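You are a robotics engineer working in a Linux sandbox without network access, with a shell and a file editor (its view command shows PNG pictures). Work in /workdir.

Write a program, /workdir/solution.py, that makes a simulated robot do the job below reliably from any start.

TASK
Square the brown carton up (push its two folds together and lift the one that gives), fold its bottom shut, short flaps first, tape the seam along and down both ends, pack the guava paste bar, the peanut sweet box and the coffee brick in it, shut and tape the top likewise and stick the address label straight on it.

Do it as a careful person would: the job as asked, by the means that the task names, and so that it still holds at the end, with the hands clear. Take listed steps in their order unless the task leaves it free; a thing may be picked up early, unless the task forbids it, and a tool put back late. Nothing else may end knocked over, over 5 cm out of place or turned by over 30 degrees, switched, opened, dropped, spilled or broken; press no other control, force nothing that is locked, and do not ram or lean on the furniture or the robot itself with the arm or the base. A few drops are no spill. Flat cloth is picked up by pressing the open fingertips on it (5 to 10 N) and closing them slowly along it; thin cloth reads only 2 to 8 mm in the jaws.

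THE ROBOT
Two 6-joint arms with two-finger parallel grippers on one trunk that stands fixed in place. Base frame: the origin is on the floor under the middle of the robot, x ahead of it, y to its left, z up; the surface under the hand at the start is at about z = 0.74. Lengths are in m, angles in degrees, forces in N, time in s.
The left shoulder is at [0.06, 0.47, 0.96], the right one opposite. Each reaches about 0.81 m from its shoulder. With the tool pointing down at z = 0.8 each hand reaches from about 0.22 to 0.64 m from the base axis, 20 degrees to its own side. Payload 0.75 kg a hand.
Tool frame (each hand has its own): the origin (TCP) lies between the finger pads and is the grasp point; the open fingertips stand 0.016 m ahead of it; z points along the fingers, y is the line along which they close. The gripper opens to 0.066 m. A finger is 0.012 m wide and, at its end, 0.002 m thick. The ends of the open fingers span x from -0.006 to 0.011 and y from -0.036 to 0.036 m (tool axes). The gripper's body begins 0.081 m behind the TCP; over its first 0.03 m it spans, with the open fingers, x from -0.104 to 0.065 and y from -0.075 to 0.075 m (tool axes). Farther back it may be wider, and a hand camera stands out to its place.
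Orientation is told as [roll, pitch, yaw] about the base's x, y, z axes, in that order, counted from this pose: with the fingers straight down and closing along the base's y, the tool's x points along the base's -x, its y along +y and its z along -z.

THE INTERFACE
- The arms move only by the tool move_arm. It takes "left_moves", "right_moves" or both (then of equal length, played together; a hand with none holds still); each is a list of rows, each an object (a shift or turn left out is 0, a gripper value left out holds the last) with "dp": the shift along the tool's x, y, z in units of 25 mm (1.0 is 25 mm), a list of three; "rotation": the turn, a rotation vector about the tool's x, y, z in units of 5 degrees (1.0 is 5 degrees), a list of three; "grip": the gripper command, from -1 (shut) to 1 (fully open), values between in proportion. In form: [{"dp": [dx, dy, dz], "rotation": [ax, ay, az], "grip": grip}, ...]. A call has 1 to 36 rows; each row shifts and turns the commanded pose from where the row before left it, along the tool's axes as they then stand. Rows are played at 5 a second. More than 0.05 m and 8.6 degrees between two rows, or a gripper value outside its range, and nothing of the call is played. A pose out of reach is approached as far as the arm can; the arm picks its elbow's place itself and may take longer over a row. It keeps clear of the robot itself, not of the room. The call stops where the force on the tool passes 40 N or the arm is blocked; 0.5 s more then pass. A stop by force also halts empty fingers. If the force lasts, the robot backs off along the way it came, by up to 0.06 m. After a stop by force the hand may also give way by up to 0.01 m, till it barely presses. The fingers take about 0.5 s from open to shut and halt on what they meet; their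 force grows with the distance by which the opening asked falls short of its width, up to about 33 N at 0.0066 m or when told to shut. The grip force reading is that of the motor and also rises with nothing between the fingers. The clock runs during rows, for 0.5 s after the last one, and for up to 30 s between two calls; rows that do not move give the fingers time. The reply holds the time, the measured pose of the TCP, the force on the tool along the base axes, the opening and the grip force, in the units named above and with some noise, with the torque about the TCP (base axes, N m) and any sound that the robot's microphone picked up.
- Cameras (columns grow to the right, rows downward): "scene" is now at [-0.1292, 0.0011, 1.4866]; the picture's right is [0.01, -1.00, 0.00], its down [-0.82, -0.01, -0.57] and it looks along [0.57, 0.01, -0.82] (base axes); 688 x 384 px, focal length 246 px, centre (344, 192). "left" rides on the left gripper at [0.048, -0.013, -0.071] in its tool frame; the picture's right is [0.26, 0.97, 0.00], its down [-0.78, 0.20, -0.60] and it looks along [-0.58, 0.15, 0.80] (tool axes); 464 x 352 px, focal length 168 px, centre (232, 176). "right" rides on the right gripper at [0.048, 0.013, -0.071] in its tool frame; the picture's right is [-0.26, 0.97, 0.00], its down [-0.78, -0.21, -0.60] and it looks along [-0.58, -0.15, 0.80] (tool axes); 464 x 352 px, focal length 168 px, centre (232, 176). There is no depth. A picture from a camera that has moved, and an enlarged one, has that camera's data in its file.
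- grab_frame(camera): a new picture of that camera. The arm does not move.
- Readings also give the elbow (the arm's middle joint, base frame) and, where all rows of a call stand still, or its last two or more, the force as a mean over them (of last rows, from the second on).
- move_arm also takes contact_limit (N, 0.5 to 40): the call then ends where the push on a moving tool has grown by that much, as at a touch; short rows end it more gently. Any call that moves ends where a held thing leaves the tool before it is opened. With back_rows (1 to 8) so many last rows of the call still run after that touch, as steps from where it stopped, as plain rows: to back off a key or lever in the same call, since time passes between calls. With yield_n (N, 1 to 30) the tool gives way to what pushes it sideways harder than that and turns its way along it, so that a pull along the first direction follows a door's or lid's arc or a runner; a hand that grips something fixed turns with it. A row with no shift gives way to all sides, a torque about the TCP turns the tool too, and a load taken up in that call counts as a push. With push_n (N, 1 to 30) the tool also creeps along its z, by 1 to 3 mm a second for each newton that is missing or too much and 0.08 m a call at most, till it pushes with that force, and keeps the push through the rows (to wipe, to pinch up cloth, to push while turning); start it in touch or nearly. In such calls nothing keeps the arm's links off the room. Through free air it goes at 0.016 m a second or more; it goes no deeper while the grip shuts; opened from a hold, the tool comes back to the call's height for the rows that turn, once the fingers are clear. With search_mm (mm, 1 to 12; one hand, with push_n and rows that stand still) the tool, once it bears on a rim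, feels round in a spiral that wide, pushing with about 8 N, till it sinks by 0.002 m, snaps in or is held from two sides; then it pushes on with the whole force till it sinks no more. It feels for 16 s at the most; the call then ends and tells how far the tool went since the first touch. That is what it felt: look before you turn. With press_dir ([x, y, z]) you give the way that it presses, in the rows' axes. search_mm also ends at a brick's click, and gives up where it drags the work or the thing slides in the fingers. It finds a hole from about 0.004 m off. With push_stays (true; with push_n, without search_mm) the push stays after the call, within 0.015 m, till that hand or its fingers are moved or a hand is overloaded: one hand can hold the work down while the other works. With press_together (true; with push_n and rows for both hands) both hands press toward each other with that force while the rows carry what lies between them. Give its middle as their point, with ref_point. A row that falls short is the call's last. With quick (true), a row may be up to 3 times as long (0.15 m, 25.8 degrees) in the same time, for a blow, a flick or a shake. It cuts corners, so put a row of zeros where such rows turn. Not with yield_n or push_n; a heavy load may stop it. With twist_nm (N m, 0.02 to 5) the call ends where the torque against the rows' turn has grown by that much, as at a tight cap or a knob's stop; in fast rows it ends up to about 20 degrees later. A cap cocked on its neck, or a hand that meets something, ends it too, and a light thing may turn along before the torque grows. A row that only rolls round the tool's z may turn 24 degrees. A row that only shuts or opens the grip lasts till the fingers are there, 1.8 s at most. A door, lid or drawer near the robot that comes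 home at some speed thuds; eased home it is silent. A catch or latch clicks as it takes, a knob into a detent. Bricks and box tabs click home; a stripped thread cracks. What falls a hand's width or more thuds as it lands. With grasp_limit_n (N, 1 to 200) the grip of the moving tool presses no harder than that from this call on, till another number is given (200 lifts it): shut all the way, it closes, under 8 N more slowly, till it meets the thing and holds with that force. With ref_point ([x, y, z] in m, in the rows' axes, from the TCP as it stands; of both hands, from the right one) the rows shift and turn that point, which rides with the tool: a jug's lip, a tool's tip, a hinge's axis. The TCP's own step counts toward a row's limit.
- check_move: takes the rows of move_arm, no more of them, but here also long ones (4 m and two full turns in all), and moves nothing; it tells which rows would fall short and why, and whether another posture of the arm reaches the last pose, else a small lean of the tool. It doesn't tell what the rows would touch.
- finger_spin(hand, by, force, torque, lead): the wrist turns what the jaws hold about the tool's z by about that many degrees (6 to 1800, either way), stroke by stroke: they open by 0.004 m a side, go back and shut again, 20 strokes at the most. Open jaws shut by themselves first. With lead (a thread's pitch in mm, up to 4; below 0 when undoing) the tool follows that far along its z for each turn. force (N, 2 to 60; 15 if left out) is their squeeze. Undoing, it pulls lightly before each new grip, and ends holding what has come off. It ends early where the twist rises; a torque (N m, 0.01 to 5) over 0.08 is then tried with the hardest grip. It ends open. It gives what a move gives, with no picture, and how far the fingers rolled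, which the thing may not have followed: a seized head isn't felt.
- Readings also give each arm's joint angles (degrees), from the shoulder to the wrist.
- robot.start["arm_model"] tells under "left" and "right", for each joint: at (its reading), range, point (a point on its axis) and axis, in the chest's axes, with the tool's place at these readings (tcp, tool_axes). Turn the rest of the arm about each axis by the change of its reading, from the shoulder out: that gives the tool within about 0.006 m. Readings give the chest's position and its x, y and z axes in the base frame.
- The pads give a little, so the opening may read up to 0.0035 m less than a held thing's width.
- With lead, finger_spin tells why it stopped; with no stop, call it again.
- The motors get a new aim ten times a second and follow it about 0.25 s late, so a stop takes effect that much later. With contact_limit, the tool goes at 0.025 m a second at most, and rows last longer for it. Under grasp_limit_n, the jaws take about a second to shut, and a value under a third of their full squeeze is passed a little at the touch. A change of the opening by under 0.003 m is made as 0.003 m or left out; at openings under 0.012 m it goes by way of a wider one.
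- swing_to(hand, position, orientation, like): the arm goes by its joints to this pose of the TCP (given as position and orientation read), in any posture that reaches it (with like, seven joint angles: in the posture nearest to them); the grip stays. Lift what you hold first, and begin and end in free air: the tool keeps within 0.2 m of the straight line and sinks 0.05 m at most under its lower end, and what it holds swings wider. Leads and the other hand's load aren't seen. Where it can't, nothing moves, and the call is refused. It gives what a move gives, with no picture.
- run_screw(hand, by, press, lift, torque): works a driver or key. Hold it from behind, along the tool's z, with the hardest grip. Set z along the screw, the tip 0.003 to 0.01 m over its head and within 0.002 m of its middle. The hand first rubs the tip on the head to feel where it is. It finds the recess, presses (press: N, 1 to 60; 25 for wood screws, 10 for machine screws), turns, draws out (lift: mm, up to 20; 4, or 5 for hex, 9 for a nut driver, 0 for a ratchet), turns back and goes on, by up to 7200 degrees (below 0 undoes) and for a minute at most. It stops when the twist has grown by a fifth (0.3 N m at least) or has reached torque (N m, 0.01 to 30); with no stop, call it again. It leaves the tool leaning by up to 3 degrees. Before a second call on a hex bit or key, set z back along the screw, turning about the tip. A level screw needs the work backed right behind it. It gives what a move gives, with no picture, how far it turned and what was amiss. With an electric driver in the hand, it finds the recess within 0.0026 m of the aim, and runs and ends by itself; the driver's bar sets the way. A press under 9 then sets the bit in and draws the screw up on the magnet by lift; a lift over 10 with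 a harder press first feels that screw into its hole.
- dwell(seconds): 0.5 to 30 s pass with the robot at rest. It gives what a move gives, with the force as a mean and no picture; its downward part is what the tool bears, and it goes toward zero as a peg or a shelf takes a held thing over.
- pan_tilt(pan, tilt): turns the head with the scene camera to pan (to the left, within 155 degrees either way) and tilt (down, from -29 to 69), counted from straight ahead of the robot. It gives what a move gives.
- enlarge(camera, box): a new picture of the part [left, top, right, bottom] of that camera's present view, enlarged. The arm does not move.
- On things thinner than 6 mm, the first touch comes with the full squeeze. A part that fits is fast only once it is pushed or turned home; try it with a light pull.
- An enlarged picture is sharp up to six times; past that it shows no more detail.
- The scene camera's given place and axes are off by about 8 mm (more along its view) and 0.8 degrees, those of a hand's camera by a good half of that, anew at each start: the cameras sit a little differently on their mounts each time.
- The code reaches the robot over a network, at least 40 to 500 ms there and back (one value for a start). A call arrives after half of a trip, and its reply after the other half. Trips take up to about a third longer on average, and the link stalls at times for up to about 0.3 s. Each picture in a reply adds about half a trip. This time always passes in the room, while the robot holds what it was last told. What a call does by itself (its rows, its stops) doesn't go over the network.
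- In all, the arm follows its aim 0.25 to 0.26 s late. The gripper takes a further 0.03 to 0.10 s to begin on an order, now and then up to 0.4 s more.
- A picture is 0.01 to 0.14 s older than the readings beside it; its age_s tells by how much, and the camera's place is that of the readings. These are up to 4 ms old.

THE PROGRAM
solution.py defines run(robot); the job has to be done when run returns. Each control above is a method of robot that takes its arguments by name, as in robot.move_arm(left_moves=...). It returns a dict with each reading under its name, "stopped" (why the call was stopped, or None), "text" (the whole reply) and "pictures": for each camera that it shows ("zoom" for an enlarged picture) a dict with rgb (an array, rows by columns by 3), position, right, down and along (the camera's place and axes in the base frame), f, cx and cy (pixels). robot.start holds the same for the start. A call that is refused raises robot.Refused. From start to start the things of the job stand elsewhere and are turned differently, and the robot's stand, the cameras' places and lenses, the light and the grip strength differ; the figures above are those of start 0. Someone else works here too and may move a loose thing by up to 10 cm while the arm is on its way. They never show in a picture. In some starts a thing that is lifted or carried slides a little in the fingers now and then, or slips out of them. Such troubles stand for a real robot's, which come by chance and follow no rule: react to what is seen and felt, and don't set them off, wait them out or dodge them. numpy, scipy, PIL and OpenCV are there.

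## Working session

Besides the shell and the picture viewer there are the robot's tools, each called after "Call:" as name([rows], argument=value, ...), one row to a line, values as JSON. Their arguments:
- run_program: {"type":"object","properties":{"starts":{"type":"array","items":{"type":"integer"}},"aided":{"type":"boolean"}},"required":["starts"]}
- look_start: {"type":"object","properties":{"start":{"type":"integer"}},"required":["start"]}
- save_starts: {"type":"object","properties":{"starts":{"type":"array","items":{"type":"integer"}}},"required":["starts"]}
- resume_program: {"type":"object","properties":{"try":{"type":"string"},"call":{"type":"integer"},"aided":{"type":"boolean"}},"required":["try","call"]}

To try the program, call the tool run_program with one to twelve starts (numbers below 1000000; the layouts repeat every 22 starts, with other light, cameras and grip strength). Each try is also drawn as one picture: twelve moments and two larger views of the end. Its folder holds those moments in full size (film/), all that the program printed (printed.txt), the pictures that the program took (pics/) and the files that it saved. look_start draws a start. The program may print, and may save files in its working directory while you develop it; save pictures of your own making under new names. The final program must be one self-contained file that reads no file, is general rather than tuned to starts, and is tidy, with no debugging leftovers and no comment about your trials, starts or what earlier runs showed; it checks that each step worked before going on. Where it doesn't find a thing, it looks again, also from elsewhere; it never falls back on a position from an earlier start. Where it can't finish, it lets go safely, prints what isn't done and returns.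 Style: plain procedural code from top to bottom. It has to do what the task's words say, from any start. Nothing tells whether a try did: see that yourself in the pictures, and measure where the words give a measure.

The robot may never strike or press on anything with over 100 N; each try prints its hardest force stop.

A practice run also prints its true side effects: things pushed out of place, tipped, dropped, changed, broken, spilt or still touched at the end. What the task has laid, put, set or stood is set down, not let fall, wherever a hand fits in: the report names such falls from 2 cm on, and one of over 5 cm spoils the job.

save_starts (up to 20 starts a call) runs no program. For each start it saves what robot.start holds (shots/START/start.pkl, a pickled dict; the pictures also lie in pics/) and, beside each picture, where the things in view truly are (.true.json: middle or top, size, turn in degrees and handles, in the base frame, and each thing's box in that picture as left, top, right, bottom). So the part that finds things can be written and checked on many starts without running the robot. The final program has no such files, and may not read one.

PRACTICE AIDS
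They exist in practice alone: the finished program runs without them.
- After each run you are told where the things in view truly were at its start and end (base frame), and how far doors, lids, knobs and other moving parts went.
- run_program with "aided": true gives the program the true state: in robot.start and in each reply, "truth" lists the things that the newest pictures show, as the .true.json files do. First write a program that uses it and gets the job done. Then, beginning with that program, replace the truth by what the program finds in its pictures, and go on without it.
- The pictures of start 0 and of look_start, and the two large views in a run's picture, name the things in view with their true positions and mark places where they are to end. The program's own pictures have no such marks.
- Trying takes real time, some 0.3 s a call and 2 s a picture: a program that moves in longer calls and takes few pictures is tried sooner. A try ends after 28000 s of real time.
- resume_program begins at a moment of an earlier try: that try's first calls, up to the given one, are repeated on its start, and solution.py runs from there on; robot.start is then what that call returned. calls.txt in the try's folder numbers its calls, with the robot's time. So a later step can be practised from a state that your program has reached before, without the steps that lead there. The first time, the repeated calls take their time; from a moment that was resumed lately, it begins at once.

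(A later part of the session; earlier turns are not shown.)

Call:
run_program(starts=[7001,7002,7003,7004,7005,7006,7007,7008,7009,7010,7011,7012])

```text
start 7001: the program ran to its end; ended at 971 s after 618 calls; force stops 0; side effects: none; picture: runs/180_start7001/film.png
truly, at the start (base frame, m): brown carton middle [0.386, 0.149, 0.742], turned -90.0 degrees; guava paste bar middle [0.328, 0.419, 0.759], turned 126.0 degrees; brown carton inside top [0.342, 0.149, 0.828], turned -90.0 degrees; peanut sweet box middle [0.555, 0.333, 0.759], turned -58.0 degrees; coffee brick middle [0.679, 0.294, 0.761], turned -110.0 degrees; address label middle [0.41, -0.486, 0.815], turned -89.0 degrees; brown carton back bottom flap middle [0.293, -0.021, 0.752], turned to 0.0 degrees (shut 90.0, open 0.0); brown carton back wall middle [0.387, -0.021, 0.752], turned to 178.0 degrees (shut 90.0, open 0.0); brown carton left top flap middle [0.476, 0.185, 0.749], turned to 0.0 degrees (shut 90.0, open 0.0); brown carton left wall middle [0.386, 0.184, 0.749], turned to 2.0 degrees (shut 90.0, open 0.0); brown carton front top flap middle [0.48, 0.149, 0.742], turned to 0.0 degrees (shut 90.0, open 0.0); brown carton left bottom flap middle [0.296, 0.184, 0.749], turned to 0.0 degrees (shut 90.0, open 0.0); brown carton front bottom flap middle [0.293, 0.148, 0.742], turned to 0.0 degrees (shut 90.0, open 0.0); brown carton back top flap middle [0.481, -0.02, 0.752], turned to 0.0 degrees (shut 90.0, open 0.0)
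truly, at the end (base frame, m): brown carton middle [0.467, 0.037, 0.792], turned -24.0 degrees; guava paste bar middle [0.511, -0.068, 0.766], turned 63.0 degrees; brown carton inside top [0.431, -0.042, 0.748], turned -24.0 degrees; peanut sweet box middle [0.355, 0.005, 0.766], turned 65.0 degrees; coffee brick middle [0.436, -0.03, 0.764], turned -114.0 degrees; address label middle [0.424, -0.082, 0.845], turned -114.0 degrees; label feeder middle [0.436, -0.485, 0.777], turned -89.0 degrees; red tape gun middle [0.496, -0.31, 0.769], turned -6.0 degrees
truly, parts that move: brown carton back bottom flap turns from 90 (shut) to 0 (open) degrees: 0 at the start, 0 to 90.4 on the way, 90 at the end; brown carton back wall turns from 90 (shut) to 0 (open) degrees: 178 at the start, 45 to 178 on the way, 89.6 at the end; brown carton left top flap turns from 90 (shut) to 0 (open) degrees: 0 at the start, 0 to 130 on the way, 89.9 at the end; brown carton left wall turns from 90 (shut) to 0 (open) degrees: 2 at the start, 2 to 135 on the way, 90.4 at the end; brown carton front top flap turns from 90 (shut) to 0 (open) degrees: 0 at the start, -1.5 to 90.3 on the way, 90.2 at the end; brown carton left bottom flap turns from 90 (shut) to 0 (open) degrees: 0 at the start, 0 to 143.3 on the way, 89.7 at the end; brown carton front bottom flap turns from 90 (shut) to 0 (open) degrees: 0 at the start, 0 to 90.3 on the way, 90 at the end; brown carton back top flap turns from 90 (shut) to 0 (open) degrees: 0 at the start, -2.3 to 90.3 on the way, 90.1 at the end
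The carton is packed, taped and labelled.

start 7002: the program ran to its end; ended at 993 s after 650 calls; force stops 0; side effects: none; picture: runs/180_start7002/film.png
truly, at the start (base frame, m): brown carton middle [0.461, 0.108, 0.742], turned -82.0 degrees; guava paste bar middle [0.322, 0.361, 0.759], turned 90.0 degrees; brown carton inside top [0.417, 0.102, 0.828], turned -82.0 degrees; peanut sweet box middle [0.41, 0.406, 0.759], turned 96.0 degrees; coffee brick middle [0.54, 0.374, 0.761], turned 62.0 degrees; address label middle [0.533, -0.461, 0.815], turned -83.0 degrees; brown carton back bottom flap middle [0.392, -0.073, 0.752], turned to 0.0 degrees (shut 90.0, open 0.0); brown carton back wall middle [0.485, -0.06, 0.752], turned to 178.0 degrees (shut 90.0, open 0.0); brown carton front bottom flap middle [0.368, 0.095, 0.742], turned to 0.0 degrees (shut 90.0, open 0.0); brown carton left wall middle [0.456, 0.143, 0.749], turned to 2.0 degrees (shut 90.0, open 0.0); brown carton left top flap middle [0.545, 0.156, 0.749], turned to 0.0 degrees (shut 90.0, open 0.0); brown carton left bottom flap middle [0.367, 0.13, 0.749], turned to 0.0 degrees (shut 90.0, open 0.0); brown carton front top flap middle [0.554, 0.122, 0.742], turned to 0.0 degrees (shut 90.0, open 0.0); brown carton back top flap middle [0.578, -0.047, 0.752], turned to 0.0 degrees (shut 90.0, open 0.0); red tape gun middle [0.485, -0.266, 0.769], turned -11.0 degrees
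truly, at the end (base frame, m): brown carton middle [0.47, 0.043, 0.792], turned -24.0 degrees; guava paste bar middle [0.519, -0.06, 0.766], turned 72.0 degrees; brown carton inside top [0.435, -0.036, 0.748], turned -24.0 degrees; peanut sweet box middle [0.363, 0.008, 0.766], turned 65.0 degrees; coffee brick middle [0.443, -0.026, 0.764], turned 66.0 degrees; address label middle [0.423, -0.071, 0.846], turned -114.0 degrees; label feeder middle [0.559, -0.458, 0.777], turned -83.0 degrees; red tape gun middle [0.493, -0.272, 0.769], turned -13.0 degrees
truly, parts that move: brown carton back bottom flap turns from 90 (shut) to 0 (open) degrees: 0 at the start, 0 to 90.5 on the way, 90 at the end; brown carton back wall turns from 90 (shut) to 0 (open) degrees: 178 at the start, 45 to 178 on the way, 90.2 at the end; brown carton front bottom flap turns from 90 (shut) to 0 (open) degrees: 0 at the start, -0.2 to 90.3 on the way, 90 at the end; brown carton left wall turns from 90 (shut) to 0 (open) degrees: 2 at the start, 2 to 135 on the way, 89.8 at the end; brown carton left top flap turns from 90 (shut) to 0 (open) degrees: 0 at the start, 0 to 128.1 on the way, 89.9 at the end; brown carton left bottom flap turns from 90 (shut) to 0 (open) degrees: 0 at the start, 0 to 143.4 on the way, 89.7 at the end; brown carton front top flap turns from 90 (shut) to 0 (open) degrees: 0 at the start, -1.4 to 90.3 on the way, 90.2 at the end; brown carton back top flap turns from 90 (shut) to 0 (open) degrees: 0 at the start, -1.3 to 90.3 on the way, 89.9 at the end
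The carton is packed, taped and labelled.

start 7003: the program ran to its end; ended at 1003 s after 636 calls; force stops 0; side effects: none; picture: runs/180_start7003/film.png
truly, at the start (base frame, m): brown carton middle [0.45, 0.095, 0.742], turned -83.0 degrees; guava paste bar middle [0.316, 0.414, 0.759], turned 84.0 degrees; brown carton inside top [0.406, 0.09, 0.828], turned -83.0 degrees; peanut sweet box middle [0.42, 0.452, 0.759], turned 100.0 degrees; coffee brick middle [0.518, 0.393, 0.761], turned -95.0 degrees; address label middle [0.484, -0.43, 0.815], turned -83.0 degrees; brown carton back bottom flap middle [0.377, -0.085, 0.752], turned to 0.0 degrees (shut 90.0, open 0.0); brown carton front bottom flap middle [0.357, 0.084, 0.742], turned to 0.0 degrees (shut 90.0, open 0.0); brown carton left bottom flap middle [0.357, 0.119, 0.749], turned to 0.0 degrees (shut 90.0, open 0.0); brown carton back wall middle [0.47, -0.074, 0.752], turned to 178.0 degrees (shut 90.0, open 0.0); brown carton left wall middle [0.446, 0.13, 0.749], turned to 2.0 degrees (shut 90.0, open 0.0); brown carton back top flap middle [0.563, -0.063, 0.752], turned to 0.0 degrees (shut 90.0, open 0.0); brown carton front top flap middle [0.543, 0.106, 0.742], turned to 0.0 degrees (shut 90.0, open 0.0); brown carton left top flap middle [0.536, 0.14, 0.749], turned to 0.0 degrees (shut 90.0, open 0.0); red tape gun middle [0.496, -0.256, 0.769], turned -5.0 degrees; leaflet middle [0.742, 0.103, 0.873], turned -82.0 degrees
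truly, at the end (base frame, m): brown carton middle [0.473, 0.045, 0.792], turned -23.0 degrees; guava paste bar middle [0.53, -0.058, 0.766], turned 67.0 degrees; brown carton inside top [0.439, -0.035, 0.748], turned -23.0 degrees; peanut sweet box middle [0.365, 0.007, 0.766], turned 66.0 degrees; coffee brick middle [0.449, -0.023, 0.764], turned 68.0 degrees; address label middle [0.427, -0.073, 0.845], turned -113.0 degrees; label feeder middle [0.51, -0.427, 0.777], turned -83.0 degrees; red tape gun middle [0.497, -0.251, 0.769], turned -5.0 degrees
truly, parts that move: brown carton back bottom flap turns from 90 (shut) to 0 (open) degrees: 0 at the start, -1.4 to 90.4 on the way, 90 at the end; brown carton front bottom flap turns from 90 (shut) to 0 (open) degrees: 0 at the start, -1.5 to 90.3 on the way, 90 at the end; brown carton left bottom flap turns from 90 (shut) to 0 (open) degrees: 0 at the start, 0 to 143.6 on the way, 89.7 at the end; brown carton back wall turns from 90 (shut) to 0 (open) degrees: 178 at the start, 45 to 178 on the way, 90.2 at the end; brown carton left wall turns from 90 (shut) to 0 (open) degrees: 2 at the start, 2 to 135 on the way, 89.8 at the end; brown carton back top flap turns from 90 (shut) to 0 (open) degrees: 0 at the start, -2.2 to 90.3 on the way, 90.1 at the end; brown carton front top flap turns from 90 (shut) to 0 (open) degrees: 0 at the start, -1.5 to 90.3 on the way, 90.2 at the end; brown carton left top flap turns from 90 (shut) to 0 (open) degrees: 0 at the start, 0 to 128.2 on the way, 89.9 at the end
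The carton is packed, taped and labelled.

start 7004: the program ran to its end; ended at 948 s after 602 calls; force stops 0; side effects: none; picture: runs/180_start7004/film.png
truly, at the start (base frame, m): brown carton middle [0.475, 0.155, 0.742], turned -94.0 degrees; guava paste bar middle [0.333, 0.36, 0.759], turned 71.0 degrees; brown carton inside top [0.431, 0.159, 0.828], turned -94.0 degrees; peanut sweet box middle [0.588, 0.356, 0.759], turned 13.0 degrees; coffee brick middle [0.45, 0.427, 0.761], turned -115.0 degrees; address label middle [0.508, -0.48, 0.815], turned -55.0 degrees; brown carton left wall middle [0.478, 0.19, 0.749], turned to 2.0 degrees (shut 90.0, open 0.0); brown carton back bottom flap middle [0.369, -0.007, 0.752], turned to 0.0 degrees (shut 90.0, open 0.0); brown carton left bottom flap middle [0.388, 0.197, 0.749], turned to 0.0 degrees (shut 90.0, open 0.0); brown carton left top flap middle [0.567, 0.184, 0.749], turned to 0.0 degrees (shut 90.0, open 0.0); brown carton front bottom flap middle [0.382, 0.162, 0.742], turned to 0.0 degrees (shut 90.0, open 0.0); brown carton back wall middle [0.462, -0.014, 0.752], turned to 178.0 degrees (shut 90.0, open 0.0); brown carton front top flap middle [0.569, 0.148, 0.742], turned to 0.0 degrees (shut 90.0, open 0.0); brown carton back top flap middle [0.556, -0.021, 0.752], turned to 0.0 degrees (shut 90.0, open 0.0); red tape gun middle [0.503, -0.261, 0.769], turned 1.0 degrees
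truly, at the end (base frame, m): brown carton middle [0.468, 0.04, 0.792], turned -23.0 degrees; guava paste bar middle [0.523, -0.064, 0.766], turned 66.0 degrees; brown carton inside top [0.435, -0.04, 0.748], turned -23.0 degrees; peanut sweet box middle [0.36, 0.004, 0.766], turned 69.0 degrees; coffee brick middle [0.439, -0.027, 0.764], turned 68.0 degrees; address label middle [0.424, -0.076, 0.845], turned -113.0 degrees; label feeder middle [0.529, -0.466, 0.777], turned -55.0 degrees; red tape gun middle [0.509, -0.261, 0.769], turned -2.0 degrees
truly, parts that move: brown carton left wall turns from 90 (shut) to 0 (open) degrees: 2 at the start, 2 to 135 on the way, 90.6 at the end; brown carton back bottom flap turns from 90 (shut) to 0 (open) degrees: 0 at the start, 0 to 90.3 on the way, 90 at the end; brown carton left bottom flap turns from 90 (shut) to 0 (open) degrees: 0 at the start, 0 to 143.8 on the way, 89.7 at the end; brown carton left top flap turns from 90 (shut) to 0 (open) degrees: 0 at the start, 0 to 128.1 on the way, 89.9 at the end; brown carton front bottom flap turns from 90 (shut) to 0 (open) degrees: 0 at the start, -1.3 to 90.3 on the way, 90 at the end; brown carton back wall turns from 90 (shut) to 0 (open) degrees: 178 at the start, 45 to 178 on the way, 89.4 at the end; brown carton front top flap turns from 90 (shut) to 0 (open) degrees: 0 at the start, -1.5 to 90.3 on the way, 90.2 at the end; brown carton back top flap turns from 90 (shut) to 0 (open) degrees: 0 at the start, -1.2 to 90.3 on the way, 90.1 at the end
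The carton is packed, taped and labelled.

start 7005: the program ran to its end; ended at 1008 s after 662 calls; force stops 0; side effects: none; picture: runs/180_start7005/film.png
truly, at the start (base frame, m): brown carton middle [0.488, 0.082, 0.742], turned -89.0 degrees; guava paste bar middle [0.417, 0.5, 0.759], turned 121.0 degrees; brown carton inside top [0.443, 0.081, 0.828], turned -89.0 degrees; peanut sweet box middle [0.413, 0.354, 0.759], turned 125.0 degrees; coffee brick middle [0.624, 0.364, 0.761], turned 2.0 degrees; address label middle [0.45, -0.482, 0.815], turned -89.0 degrees; brown carton left bottom flap middle [0.397, 0.115, 0.749], turned to 0.0 degrees (shut 90.0, open 0.0); brown carton back bottom flap middle [0.397, -0.09, 0.752], turned to 0.0 degrees (shut 90.0, open 0.0); brown carton left wall middle [0.487, 0.117, 0.749], turned to 2.0 degrees (shut 90.0, open 0.0); brown carton front bottom flap middle [0.394, 0.08, 0.742], turned to 0.0 degrees (shut 90.0, open 0.0); brown carton left top flap middle [0.577, 0.119, 0.749], turned to 0.0 degrees (shut 90.0, open 0.0); brown carton back wall middle [0.491, -0.088, 0.752], turned to 178.0 degrees (shut 90.0, open 0.0); brown carton front top flap middle [0.581, 0.084, 0.742], turned to 0.0 degrees (shut 90.0, open 0.0); brown carton back top flap middle [0.585, -0.086, 0.752], turned to 0.0 degrees (shut 90.0, open 0.0); red tape gun middle [0.507, -0.276, 0.769], turned 10.0 degrees
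truly, at the end (base frame, m): brown carton middle [0.472, 0.041, 0.792], turned -23.0 degrees; guava paste bar middle [0.526, -0.06, 0.766], turned 65.0 degrees; brown carton inside top [0.439, -0.039, 0.748], turned -23.0 degrees; peanut sweet box middle [0.366, 0.006, 0.766], turned 63.0 degrees; coffee brick middle [0.45, -0.027, 0.764], turned 67.0 degrees; address label middle [0.434, -0.078, 0.845], turned -113.0 degrees; label feeder middle [0.476, -0.482, 0.777], turned -89.0 degrees; red tape gun middle [0.515, -0.277, 0.769], turned 9.0 degrees
truly, parts that move: brown carton left bottom flap turns from 90 (shut) to 0 (open) degrees: 0 at the start, 0 to 142.5 on the way, 89.7 at the end; brown carton back bottom flap turns from 90 (shut) to 0 (open) degrees: 0 at the start, 0 to 90.4 on the way, 90 at the end; brown carton left wall turns from 90 (shut) to 0 (open) degrees: 2 at the start, 2 to 135 on the way, 89.8 at the end; brown carton front bottom flap turns from 90 (shut) to 0 (open) degrees: 0 at the start, -1.3 to 90.3 on the way, 90 at the end; brown carton left top flap turns from 90 (shut) to 0 (open) degrees: 0 at the start, 0 to 128 on the way, 89.9 at the end; brown carton back wall turns from 90 (shut) to 0 (open) degrees: 178 at the start, 45 to 178 on the way, 90.2 at the end; brown carton front top flap turns from 90 (shut) to 0 (open) degrees: 0 at the start, -1.5 to 90.3 on the way, 90.2 at the end; brown carton back top flap turns from 90 (shut) to 0 (open) degrees: 0 at the start, -1.1 to 90.3 on the way, 90 at the end
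The carton is packed, taped and labelled.

start 7006: the program ran to its end; ended at 1015 s after 653 calls; force stops 0; side effects: none; picture: runs/180_start7006/film.png
truly, at the start (base frame, m): guava paste bar middle [0.294, 0.388, 0.759], turned 45.0 degrees; brown carton inside top [0.327, 0.099, 0.828], turned -64.0 degrees; peanut sweet box middle [0.406, 0.364, 0.759], turned -98.0 degrees; coffee brick middle [0.606, 0.372, 0.761], turned 27.0 degrees; address label middle [0.601, -0.431, 0.815], turned -90.0 degrees; brown carton back bottom flap middle [0.359, -0.075, 0.752], turned to 0.0 degrees (shut 90.0, open 0.0); brown carton back wall middle [0.443, -0.034, 0.752], turned to 178.0 degrees (shut 90.0, open 0.0); brown carton front bottom flap middle [0.283, 0.077, 0.742], turned to 0.0 degrees (shut 90.0, open 0.0); brown carton left bottom flap middle [0.271, 0.11, 0.749], turned to 0.0 degrees (shut 90.0, open 0.0); brown carton back top flap middle [0.527, 0.008, 0.752], turned to 0.0 degrees (shut 90.0, open 0.0); brown carton left wall middle [0.351, 0.15, 0.749], turned to 2.0 degrees (shut 90.0, open 0.0); brown carton left top flap middle [0.432, 0.19, 0.749], turned to 0.0 degrees (shut 90.0, open 0.0); brown carton front top flap middle [0.451, 0.16, 0.742], turned to 0.0 degrees (shut 90.0, open 0.0); red tape gun middle [0.383, -0.267, 0.769], turned -6.0 degrees; leaflet middle [0.712, -0.026, 0.873], turned -91.0 degrees
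truly, at the end (base frame, m): brown carton middle [0.467, 0.044, 0.792], turned -23.0 degrees; guava paste bar middle [0.519, -0.055, 0.766], turned -110.0 degrees; brown carton inside top [0.433, -0.036, 0.748], turned -23.0 degrees; peanut sweet box middle [0.362, 0.007, 0.766], turned -110.0 degrees; coffee brick middle [0.443, -0.024, 0.764], turned 67.0 degrees; address label middle [0.425, -0.074, 0.845], turned -112.0 degrees; red tape gun middle [0.396, -0.278, 0.769], turned -9.0 degrees; label feeder middle [0.627, -0.432, 0.777], turned -90.0 degrees
truly, parts that move: brown carton back bottom flap turns from 90 (shut) to 0 (open) degrees: 0 at the start, 0 to 90.3 on the way, 90 at the end; brown carton back wall turns from 90 (shut) to 0 (open) degrees: 178 at the start, 45 to 178 on the way, 90.1 at the end; brown carton front bottom flap turns from 90 (shut) to 0 (open) degrees: 0 at the start, -1.4 to 90.3 on the way, 90 at the end; brown carton left bottom flap turns from 90 (shut) to 0 (open) degrees: 0 at the start, 0 to 143.8 on the way, 89.7 at the end; brown carton back top flap turns from 90 (shut) to 0 (open) degrees: 0 at the start, -1.5 to 90.3 on the way, 90.1 at the end; brown carton left wall turns from 90 (shut) to 0 (open) degrees: 2 at the start, 2 to 135 on the way, 89.9 at the end; brown carton left top flap turns from 90 (shut) to 0 (open) degrees: 0 at the start, 0 to 127.9 on the way, 89.9 at the end; brown carton front top flap turns from 90 (shut) to 0 (open) degrees: 0 at the start, -1.5 to 90.3 on the way, 90.2 at the end
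The carton is packed, taped and labelled.

start 7007: the program ran to its end; ended at 1051 s after 641 calls; force stops 0; side effects: none; picture: runs/180_start7007/film.png
truly, at the start (base frame, m): brown carton middle [0.438, 0.094, 0.742], turned -99.0 degrees; guava paste bar middle [0.347, 0.32, 0.759], turned -57.0 degrees; brown carton inside top [0.394, 0.102, 0.828], turned -99.0 degrees; peanut sweet box middle [0.452, 0.329, 0.759], turned 97.0 degrees; coffee brick middle [0.564, 0.356, 0.761], turned -80.0 degrees; address label middle [0.635, -0.432, 0.815], turned -101.0 degrees; brown carton back bottom flap middle [0.318, -0.058, 0.752], turned to 0.0 degrees (shut 90.0, open 0.0); brown carton back wall middle [0.411, -0.073, 0.752], turned to 178.0 degrees (shut 90.0, open 0.0); brown carton back top flap middle [0.503, -0.089, 0.752], turned to 0.0 degrees (shut 90.0, open 0.0); brown carton front bottom flap middle [0.346, 0.11, 0.742], turned to 0.0 degrees (shut 90.0, open 0.0); brown carton left bottom flap middle [0.355, 0.144, 0.749], turned to 0.0 degrees (shut 90.0, open 0.0); brown carton left wall middle [0.444, 0.129, 0.749], turned to 2.0 degrees (shut 90.0, open 0.0); red tape gun middle [0.427, -0.281, 0.769], turned 2.0 degrees; brown carton front top flap middle [0.531, 0.079, 0.742], turned to 0.0 degrees (shut 90.0, open 0.0); brown carton left top flap middle [0.533, 0.114, 0.749], turned to 0.0 degrees (shut 90.0, open 0.0); leaflet middle [0.723, 0.114, 0.873], turned -89.0 degrees
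truly, at the end (base frame, m): brown carton middle [0.469, 0.035, 0.792], turned -23.0 degrees; guava paste bar middle [0.524, -0.065, 0.766], turned -115.0 degrees; brown carton inside top [0.435, -0.045, 0.748], turned -23.0 degrees; peanut sweet box middle [0.356, -0.002, 0.766], turned 66.0 degrees; coffee brick middle [0.437, -0.033, 0.764], turned 67.0 degrees; address label middle [0.42, -0.073, 0.845], turned -113.0 degrees; red tape gun middle [0.434, -0.283, 0.769], turned 0.0 degrees; label feeder middle [0.661, -0.437, 0.777], turned -101.0 degrees
truly, parts that move: brown carton back bottom flap turns from 90 (shut) to 0 (open) degrees: 0 at the start, 0 to 90.3 on the way, 90 at the end; brown carton back wall turns from 90 (shut) to 0 (open) degrees: 178 at the start, 45 to 178 on the way, 89.6 at the end; brown carton back top flap turns from 90 (shut) to 0 (open) degrees: 0 at the start, -1.5 to 90.3 on the way, 90.2 at the end; brown carton front bottom flap turns from 90 (shut) to 0 (open) degrees: 0 at the start, 0 to 90.3 on the way, 90 at the end; brown carton left bottom flap turns from 90 (shut) to 0 (open) degrees: 0 at the start, 0 to 143.6 on the way, 89.7 at the end; brown carton left wall turns from 90 (shut) to 0 (open) degrees: 2 at the start, 2 to 135 on the way, 90.4 at the end; brown carton front top flap turns from 90 (shut) to 0 (open) degrees: 0 at the start, -0.9 to 90.3 on the way, 90.2 at the end; brown carton left top flap turns from 90 (shut) to 0 (open) degrees: 0 at the start, 0 to 130.6 on the way, 89.9 at the end
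The carton is packed, taped and labelled.

start 7008: the program ran to its end; ended at 986 s after 665 calls; force stops 0; side effects: none; picture: runs/180_start7008/film.png
truly, at the start (base frame, m): guava paste bar middle [0.324, 0.396, 0.759], turned -70.0 degrees; brown carton inside top [0.422, 0.143, 0.828], turned -115.0 degrees; peanut sweet box middle [0.518, 0.358, 0.759], turned -118.0 degrees; coffee brick middle [0.649, 0.38, 0.761], turned 68.0 degrees; address label middle [0.481, -0.452, 0.815], turned -85.0 degrees; brown carton back wall middle [0.39, -0.03, 0.752], turned to 178.0 degrees (shut 90.0, open 0.0); brown carton back bottom flap middle [0.305, 0.01, 0.752], turned to 0.0 degrees (shut 90.0, open 0.0); brown carton back top flap middle [0.476, -0.07, 0.752], turned to 0.0 degrees (shut 90.0, open 0.0); brown carton left bottom flap middle [0.395, 0.194, 0.749], turned to 0.0 degrees (shut 90.0, open 0.0); brown carton front bottom flap middle [0.377, 0.164, 0.742], turned to 0.0 degrees (shut 90.0, open 0.0); brown carton left wall middle [0.477, 0.156, 0.749], turned to 2.0 degrees (shut 90.0, open 0.0); brown carton front top flap middle [0.547, 0.084, 0.742], turned to 0.0 degrees (shut 90.0, open 0.0); brown carton left top flap middle [0.558, 0.118, 0.749], turned to 0.0 degrees (shut 90.0, open 0.0); red tape gun middle [0.517, -0.26, 0.769], turned 1.0 degrees; leaflet middle [0.72, 0.053, 0.873], turned -96.0 degrees
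truly, at the end (base frame, m): brown carton middle [0.469, 0.041, 0.792], turned -24.0 degrees; guava paste bar middle [0.519, -0.058, 0.766], turned -114.0 degrees; brown carton inside top [0.434, -0.038, 0.748], turned -24.0 degrees; peanut sweet box middle [0.361, 0.006, 0.766], turned -111.0 degrees; coffee brick middle [0.439, -0.023, 0.764], turned 67.0 degrees; address label middle [0.422, -0.07, 0.845], turned -113.0 degrees; label feeder middle [0.507, -0.45, 0.777], turned -85.0 degrees
truly, parts that move: brown carton back wall turns from 90 (shut) to 0 (open) degrees: 178 at the start, 45 to 178 on the way, 89.6 at the end; brown carton back bottom flap turns from 90 (shut) to 0 (open) degrees: 0 at the start, 0 to 90.4 on the way, 90 at the end; brown carton back top flap turns from 90 (shut) to 0 (open) degrees: 0 at the start, -0.9 to 90.3 on the way, 90.2 at the end; brown carton left bottom flap turns from 90 (shut) to 0 (open) degrees: 0 at the start, 0 to 143.8 on the way, 89.7 at the end; brown carton front bottom flap turns from 90 (shut) to 0 (open) degrees: 0 at the start, 0 to 90.3 on the way, 90 at the end; brown carton left wall turns from 90 (shut) to 0 (open) degrees: 2 at the start, 2 to 135 on the way, 90.4 at the end; brown carton front top flap turns from 90 (shut) to 0 (open) degrees: 0 at the start, -1.5 to 90.3 on the way, 90.2 at the end; brown carton left top flap turns from 90 (shut) to 0 (open) degrees: 0 at the start, 0 to 128 on the way, 89.9 at the end
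The carton is packed, taped and labelled.

start 7009: the program ran to its end; ended at 1096 s after 715 calls; force stops 1, the hardest at 40 N; side effects: none; picture: runs/180_start7009/film.png
truly, at the start (base frame, m): brown carton middle [0.45, 0.11, 0.742], turned -90.0 degrees; guava paste bar middle [0.297, 0.402, 0.759], turned 87.0 degrees; brown carton inside top [0.405, 0.11, 0.828], turned -90.0 degrees; peanut sweet box middle [0.451, 0.366, 0.759], turned -149.0 degrees; coffee brick middle [0.603, 0.367, 0.761], turned -43.0 degrees; address label middle [0.525, -0.43, 0.815], turned -90.0 degrees; brown carton back bottom flap middle [0.356, -0.06, 0.752], turned to 0.0 degrees (shut 90.0, open 0.0); brown carton front bottom flap middle [0.356, 0.11, 0.742], turned to 0.0 degrees (shut 90.0, open 0.0); brown carton left bottom flap middle [0.36, 0.145, 0.749], turned to 0.0 degrees (shut 90.0, open 0.0); brown carton back wall middle [0.45, -0.06, 0.752], turned to 178.0 degrees (shut 90.0, open 0.0); brown carton left wall middle [0.45, 0.145, 0.749], turned to 2.0 degrees (shut 90.0, open 0.0); brown carton left top flap middle [0.54, 0.145, 0.749], turned to 0.0 degrees (shut 90.0, open 0.0); brown carton front top flap middle [0.544, 0.11, 0.742], turned to 0.0 degrees (shut 90.0, open 0.0); brown carton back top flap middle [0.544, -0.06, 0.752], turned to 0.0 degrees (shut 90.0, open 0.0); red tape gun middle [0.449, -0.276, 0.769], turned 2.0 degrees
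truly, at the end (base frame, m): brown carton middle [0.46, 0.041, 0.792], turned -23.0 degrees; guava paste bar middle [0.509, -0.059, 0.766], turned 65.0 degrees; brown carton inside top [0.426, -0.039, 0.748], turned -23.0 degrees; peanut sweet box middle [0.354, 0.006, 0.766], turned 63.0 degrees; coffee brick middle [0.431, -0.024, 0.764], turned 67.0 degrees; address label middle [0.42, -0.075, 0.845], turned -113.0 degrees; label feeder middle [0.551, -0.43, 0.777], turned -90.0 degrees; red tape gun middle [0.453, -0.275, 0.769], turned 2.0 degrees
truly, parts that move: brown carton back bottom flap turns from 90 (shut) to 0 (open) degrees: 0 at the start, 0 to 90.4 on the way, 90 at the end; brown carton front bottom flap turns from 90 (shut) to 0 (open) degrees: 0 at the start, -0.2 to 90.4 on the way, 90 at the end; brown carton left bottom flap turns from 90 (shut) to 0 (open) degrees: 0 at the start, 0 to 143.4 on the way, 89.7 at the end; brown carton back wall turns from 90 (shut) to 0 (open) degrees: 178 at the start, 45 to 178 on the way, 90.2 at the end; brown carton left wall turns from 90 (shut) to 0 (open) degrees: 2 at the start, 2 to 135 on the way, 89.8 at the end; brown carton left top flap turns from 90 (shut) to 0 (open) degrees: 0 at the start, -0.7 to 128 on the way, 89.9 at the end; brown carton front top flap turns from 90 (shut) to 0 (open) degrees: 0 at the start, -1.5 to 90.3 on the way, 90.2 at the end; brown carton back top flap turns from 90 (shut) to 0 (open) degrees: 0 at the start, -1.2 to 90.3 on the way, 90.1 at the end
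The carton is packed, taped and labelled.

start 7010: the program ran to its end; ended at 1082 s after 637 calls; force stops 0; side effects: none; picture: runs/180_start7010/film.png
truly, at the start (base frame, m): guava paste bar middle [0.367, 0.407, 0.759], turned 110.0 degrees; brown carton inside top [0.426, 0.087, 0.828], turned -97.0 degrees; peanut sweet box middle [0.501, 0.428, 0.759], turned 81.0 degrees; coffee brick middle [0.641, 0.323, 0.761], turned -129.0 degrees; address label middle [0.456, -0.474, 0.815], turned -66.0 degrees; brown carton back bottom flap middle [0.357, -0.075, 0.752], turned to 0.0 degrees (shut 90.0, open 0.0); brown carton back wall middle [0.45, -0.087, 0.752], turned to 178.0 degrees (shut 90.0, open 0.0); brown carton front bottom flap middle [0.377, 0.093, 0.742], turned to 0.0 degrees (shut 90.0, open 0.0); brown carton back top flap middle [0.543, -0.098, 0.752], turned to 0.0 degrees (shut 90.0, open 0.0); brown carton left bottom flap middle [0.385, 0.128, 0.749], turned to 0.0 degrees (shut 90.0, open 0.0); brown carton left wall middle [0.475, 0.117, 0.749], turned to 2.0 degrees (shut 90.0, open 0.0); brown carton front top flap middle [0.564, 0.07, 0.742], turned to 0.0 degrees (shut 90.0, open 0.0); brown carton left top flap middle [0.564, 0.106, 0.749], turned to 0.0 degrees (shut 90.0, open 0.0); red tape gun middle [0.592, -0.272, 0.769], turned -6.0 degrees
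truly, at the end (base frame, m): brown carton middle [0.474, 0.043, 0.792], turned -24.0 degrees; guava paste bar middle [0.522, -0.054, 0.766], turned 63.0 degrees; brown carton inside top [0.438, -0.036, 0.748], turned -24.0 degrees; peanut sweet box middle [0.363, 0.016, 0.766], turned 65.0 degrees; coffee brick middle [0.45, -0.024, 0.764], turned -113.0 degrees; address label middle [0.424, -0.082, 0.845], turned -114.0 degrees; label feeder middle [0.48, -0.464, 0.777], turned -66.0 degrees
truly, parts that move: brown carton back bottom flap turns from 90 (shut) to 0 (open) degrees: 0 at the start, 0 to 90.4 on the way, 90 at the end; brown carton back wall turns from 90 (shut) to 0 (open) degrees: 178 at the start, 45 to 178 on the way, 90.1 at the end; brown carton front bottom flap turns from 90 (shut) to 0 (open) degrees: 0 at the start, 0 to 90.3 on the way, 90 at the end; brown carton back top flap turns from 90 (shut) to 0 (open) degrees: 0 at the start, -3.6 to 90.3 on the way, 90.1 at the end; brown carton left bottom flap turns from 90 (shut) to 0 (open) degrees: 0 at the start, 0 to 143.9 on the way, 89.7 at the end; brown carton left wall turns from 90 (shut) to 0 (open) degrees: 2 at the start, 2 to 135 on the way, 89.9 at the end; brown carton front top flap turns from 90 (shut) to 0 (open) degrees: 0 at the start, -1.5 to 90.3 on the way, 90.2 at the end; brown carton left top flap turns from 90 (shut) to 0 (open) degrees: 0 at the start, 0 to 130.4 on the way, 89.9 at the end
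The carton is packed, taped and labelled.

start 7011: the program ran to its end; ended at 923 s after 639 calls; force stops 0; side effects: none; picture: runs/180_start7011/film.png
truly, at the start (base frame, m): brown carton middle [0.45, 0.11, 0.742], turned -90.0 degrees; guava paste bar middle [0.323, 0.377, 0.759], turned 45.0 degrees; brown carton inside top [0.405, 0.11, 0.828], turned -90.0 degrees; peanut sweet box middle [0.44, 0.335, 0.759], turned -94.0 degrees; coffee brick middle [0.635, 0.339, 0.761], turned -147.0 degrees; address label middle [0.525, -0.43, 0.815], turned -90.0 degrees; brown carton back bottom flap middle [0.356, -0.06, 0.752], turned to 0.0 degrees (shut 90.0, open 0.0); brown carton left bottom flap middle [0.36, 0.145, 0.749], turned to 0.0 degrees (shut 90.0, open 0.0); brown carton left wall middle [0.45, 0.145, 0.749], turned to 2.0 degrees (shut 90.0, open 0.0); brown carton back wall middle [0.45, -0.06, 0.752], turned to 178.0 degrees (shut 90.0, open 0.0); brown carton front bottom flap middle [0.356, 0.11, 0.742], turned to 0.0 degrees (shut 90.0, open 0.0); brown carton left top flap middle [0.54, 0.145, 0.749], turned to 0.0 degrees (shut 90.0, open 0.0); brown carton front top flap middle [0.544, 0.11, 0.742], turned to 0.0 degrees (shut 90.0, open 0.0); brown carton back top flap middle [0.544, -0.06, 0.752], turned to 0.0 degrees (shut 90.0, open 0.0); red tape gun middle [0.449, -0.276, 0.769], turned 2.0 degrees
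truly, at the end (base frame, m): brown carton middle [0.468, 0.042, 0.792], turned -23.0 degrees; guava paste bar middle [0.52, -0.059, 0.766], turned -110.0 degrees; brown carton inside top [0.434, -0.038, 0.748], turned -23.0 degrees; peanut sweet box middle [0.362, -0.002, 0.766], turned 67.0 degrees; coffee brick middle [0.442, -0.03, 0.764], turned -113.0 degrees; address label middle [0.426, -0.071, 0.845], turned -112.0 degrees; label feeder middle [0.551, -0.43, 0.777], turned -90.0 degrees; red tape gun middle [0.45, -0.278, 0.769], turned 1.0 degrees
truly, parts that move: brown carton back bottom flap turns from 90 (shut) to 0 (open) degrees: 0 at the start, 0 to 90.4 on the way, 90 at the end; brown carton left bottom flap turns from 90 (shut) to 0 (open) degrees: 0 at the start, 0 to 143.9 on the way, 89.7 at the end; brown carton left wall turns from 90 (shut) to 0 (open) degrees: 2 at the start, 2 to 135 on the way, 89 at the end; brown carton back wall turns from 90 (shut) to 0 (open) degrees: 178 at the start, 45 to 178 on the way, 91 at the end; brown carton front bottom flap turns from 90 (shut) to 0 (open) degrees: 0 at the start, 0 to 90.3 on the way, 90 at the end; brown carton left top flap turns from 90 (shut) to 0 (open) degrees: 0 at the start, 0 to 128 on the way, 89.9 at the end; brown carton front top flap turns from 90 (shut) to 0 (open) degrees: 0 at the start, -0.6 to 90.3 on the way, 90.2 at the end; brown carton back top flap turns from 90 (shut) to 0 (open) degrees: 0 at the start, -1.7 to 90.3 on the way, 90.2 at the end
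The carton is packed, taped and labelled.

start 7012: the program ran to its end; ended at 1138 s after 641 calls; force stops 0; side effects: none; picture: runs/180_start7012/film.png
truly, at the start (base frame, m): guava paste bar middle [0.328, 0.4, 0.759], turned 175.0 degrees; brown carton inside top [0.396, 0.125, 0.828], turned -76.0 degrees; peanut sweet box middle [0.47, 0.376, 0.759], turned -97.0 degrees; coffee brick middle [0.618, 0.403, 0.761], turned -21.0 degrees; address label middle [0.487, -0.432, 0.815], turned -88.0 degrees; brown carton back bottom flap middle [0.39, -0.051, 0.752], turned to 0.0 degrees (shut 90.0, open 0.0); brown carton back wall middle [0.481, -0.028, 0.752], turned to 178.0 degrees (shut 90.0, open 0.0); brown carton front bottom flap middle [0.348, 0.113, 0.742], turned to 0.0 degrees (shut 90.0, open 0.0); brown carton left bottom flap middle [0.343, 0.148, 0.749], turned to 0.0 degrees (shut 90.0, open 0.0); brown carton left wall middle [0.43, 0.17, 0.749], turned to 2.0 degrees (shut 90.0, open 0.0); brown carton back top flap middle [0.572, -0.005, 0.752], turned to 0.0 degrees (shut 90.0, open 0.0); brown carton front top flap middle [0.53, 0.16, 0.742], turned to 0.0 degrees (shut 90.0, open 0.0); brown carton left top flap middle [0.517, 0.193, 0.749], turned to 0.0 degrees (shut 90.0, open 0.0); red tape gun middle [0.519, -0.255, 0.769], turned 5.0 degrees
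truly, at the end (base frame, m): brown carton middle [0.476, 0.046, 0.792], turned -23.0 degrees; guava paste bar middle [0.525, -0.048, 0.766], turned -114.0 degrees; brown carton inside top [0.441, -0.034, 0.748], turned -23.0 degrees; peanut sweet box middle [0.372, 0.009, 0.766], turned 72.0 degrees; coffee brick middle [0.449, -0.022, 0.764], turned 67.0 degrees; address label middle [0.426, -0.065, 0.845], turned -113.0 degrees; label feeder middle [0.513, -0.431, 0.777], turned -88.0 degrees
truly, parts that move: brown carton back bottom flap turns from 90 (shut) to 0 (open) degrees: 0 at the start, 0 to 90.4 on the way, 90 at the end; brown carton back wall turns from 90 (shut) to 0 (open) degrees: 178 at the start, 45 to 178 on the way, 90.2 at the end; brown carton front bottom flap turns from 90 (shut) to 0 (open) degrees: 0 at the start, -0.8 to 90.3 on the way, 90 at the end; brown carton left bottom flap turns from 90 (shut) to 0 (open) degrees: 0 at the start, 0 to 144.2 on the way, 89.7 at the end; brown carton left wall turns from 90 (shut) to 0 (open) degrees: 2 at the start, 2 to 135 on the way, 89.8 at the end; brown carton back top flap turns from 90 (shut) to 0 (open) degrees: 0 at the start, -1.7 to 90.3 on the way, 90.2 at the end; brown carton front top flap turns from 90 (shut) to 0 (open) degrees: 0 at the start, -0.9 to 90.3 on the way, 90.2 at the end; brown carton left top flap turns from 90 (shut) to 0 (open) degrees: 0 at the start, 0 to 128.1 on the way, 89.9 at the end
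The carton is packed, taped and labelled.
```

```bash
cd /workdir/dev; cat chk.py; python3 chk.py 180; cat k88.py
```

```text
"""chk.py RUN : /tmp/far.png (far walls, flattened; bottom and top) and /tmp/end.png (last close-ups) of a tidy run"""
import glob,json,os,sys,cv2
import numpy as np
run=sys.argv[1]; fars=[]; ends=[]
def tag(im,t):
    im=im.copy(); cv2.putText(im,t,(4,14),0,0.45,(0,255,255),1); return im
def grid(ims,cols):
    ims=ims+[np.zeros_like(ims[0])]*(-len(ims)%cols)
    return np.vstack([np.hstack(ims[i:i+cols]) for i in range(0,len(ims),cols)])
for D in sorted(glob.glob(f'/workdir/runs/{run}_start*')):
    s=D.split('start')[-1]; R=D+'/pics/'
    fs=sorted(f for f in os.listdir(R) if f.endswith('.png'))
    far=[fs[i+1] for i,f in enumerate(fs[:-1]) if f.endswith('_right.png') and int(f[:3])>20 and json.load(open(R+fs[i+1][:-4]+'.json'))['position'][2]<1.3]
    guns=[f[:3] for i,f in enumerate(fs[:-1]) if f.endswith('_right.png') and int(f[:3])>20 and json.load(open(R+fs[i+1][:-4]+'.json'))['position'][2]>1.3]
    print(s,'far',[f[:3] for f in far],'gun looks',guns)
    for f in far:
        im=cv2.imread(R+f); im=(255*(im/255.)**0.6).astype(np.uint8)
        fars.append(tag(cv2.resize(im,(232,176),interpolation=cv2.INTER_AREA),s+' '+f[:3]))
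    im=cv2.imread(R+fs[-1]); h,w=im.shape[:2]
    ends.append(tag(cv2.resize(im[:,int(w*.16):int(w*.84)],(348,286),interpolation=cv2.INTER_AREA),s))
cv2.imwrite('/tmp/far.png',grid(fars,6)); cv2.imwrite('/tmp/end.png',grid(ends,4))
7001 far ['281', '573'] gun looks ['216', '508']
7002 far ['320', '602'] gun looks ['253', '536']
7003 far ['301', '597'] gun looks ['234', '533']
7004 far ['283', '562'] gun looks ['218', '499']
7005 far ['339', '619'] gun looks ['271', '554']
7006 far ['300', '604'] gun looks ['233', '536']
7007 far ['319', '596'] gun looks ['254', '533']
7008 far ['324', '618'] gun looks ['254', '553']
7009 far ['376', '669'] gun looks ['308', '603']
7010 far ['300', '596'] gun looks ['233', '535']
7011 far ['316', '591'] gun looks ['251', '531']
7012 far ['318', '601'] gun looks ['253', '534']
import sys,glob
# one letter per call, with the duration of slow moves
for st in sys.argv[1:]:
    L=[l.split() for l in open('../runs/%s/calls.txt'%st)]; t0=0; out=''
    for c in L:
        t=float(c[1]); d=t-t0; t0=t
        out+={'move_arm':'m','swing_to':'S','enlarge':'e','grab_frame':'G','dwell':'d'}.get(c[3],'?')+('(%.0f)'%d if d>4 and c[3]=='move_arm' else '')
        if int(c[0])%50==0: out+=' #%s '%c[0]
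    print(st,out,'\n')
```

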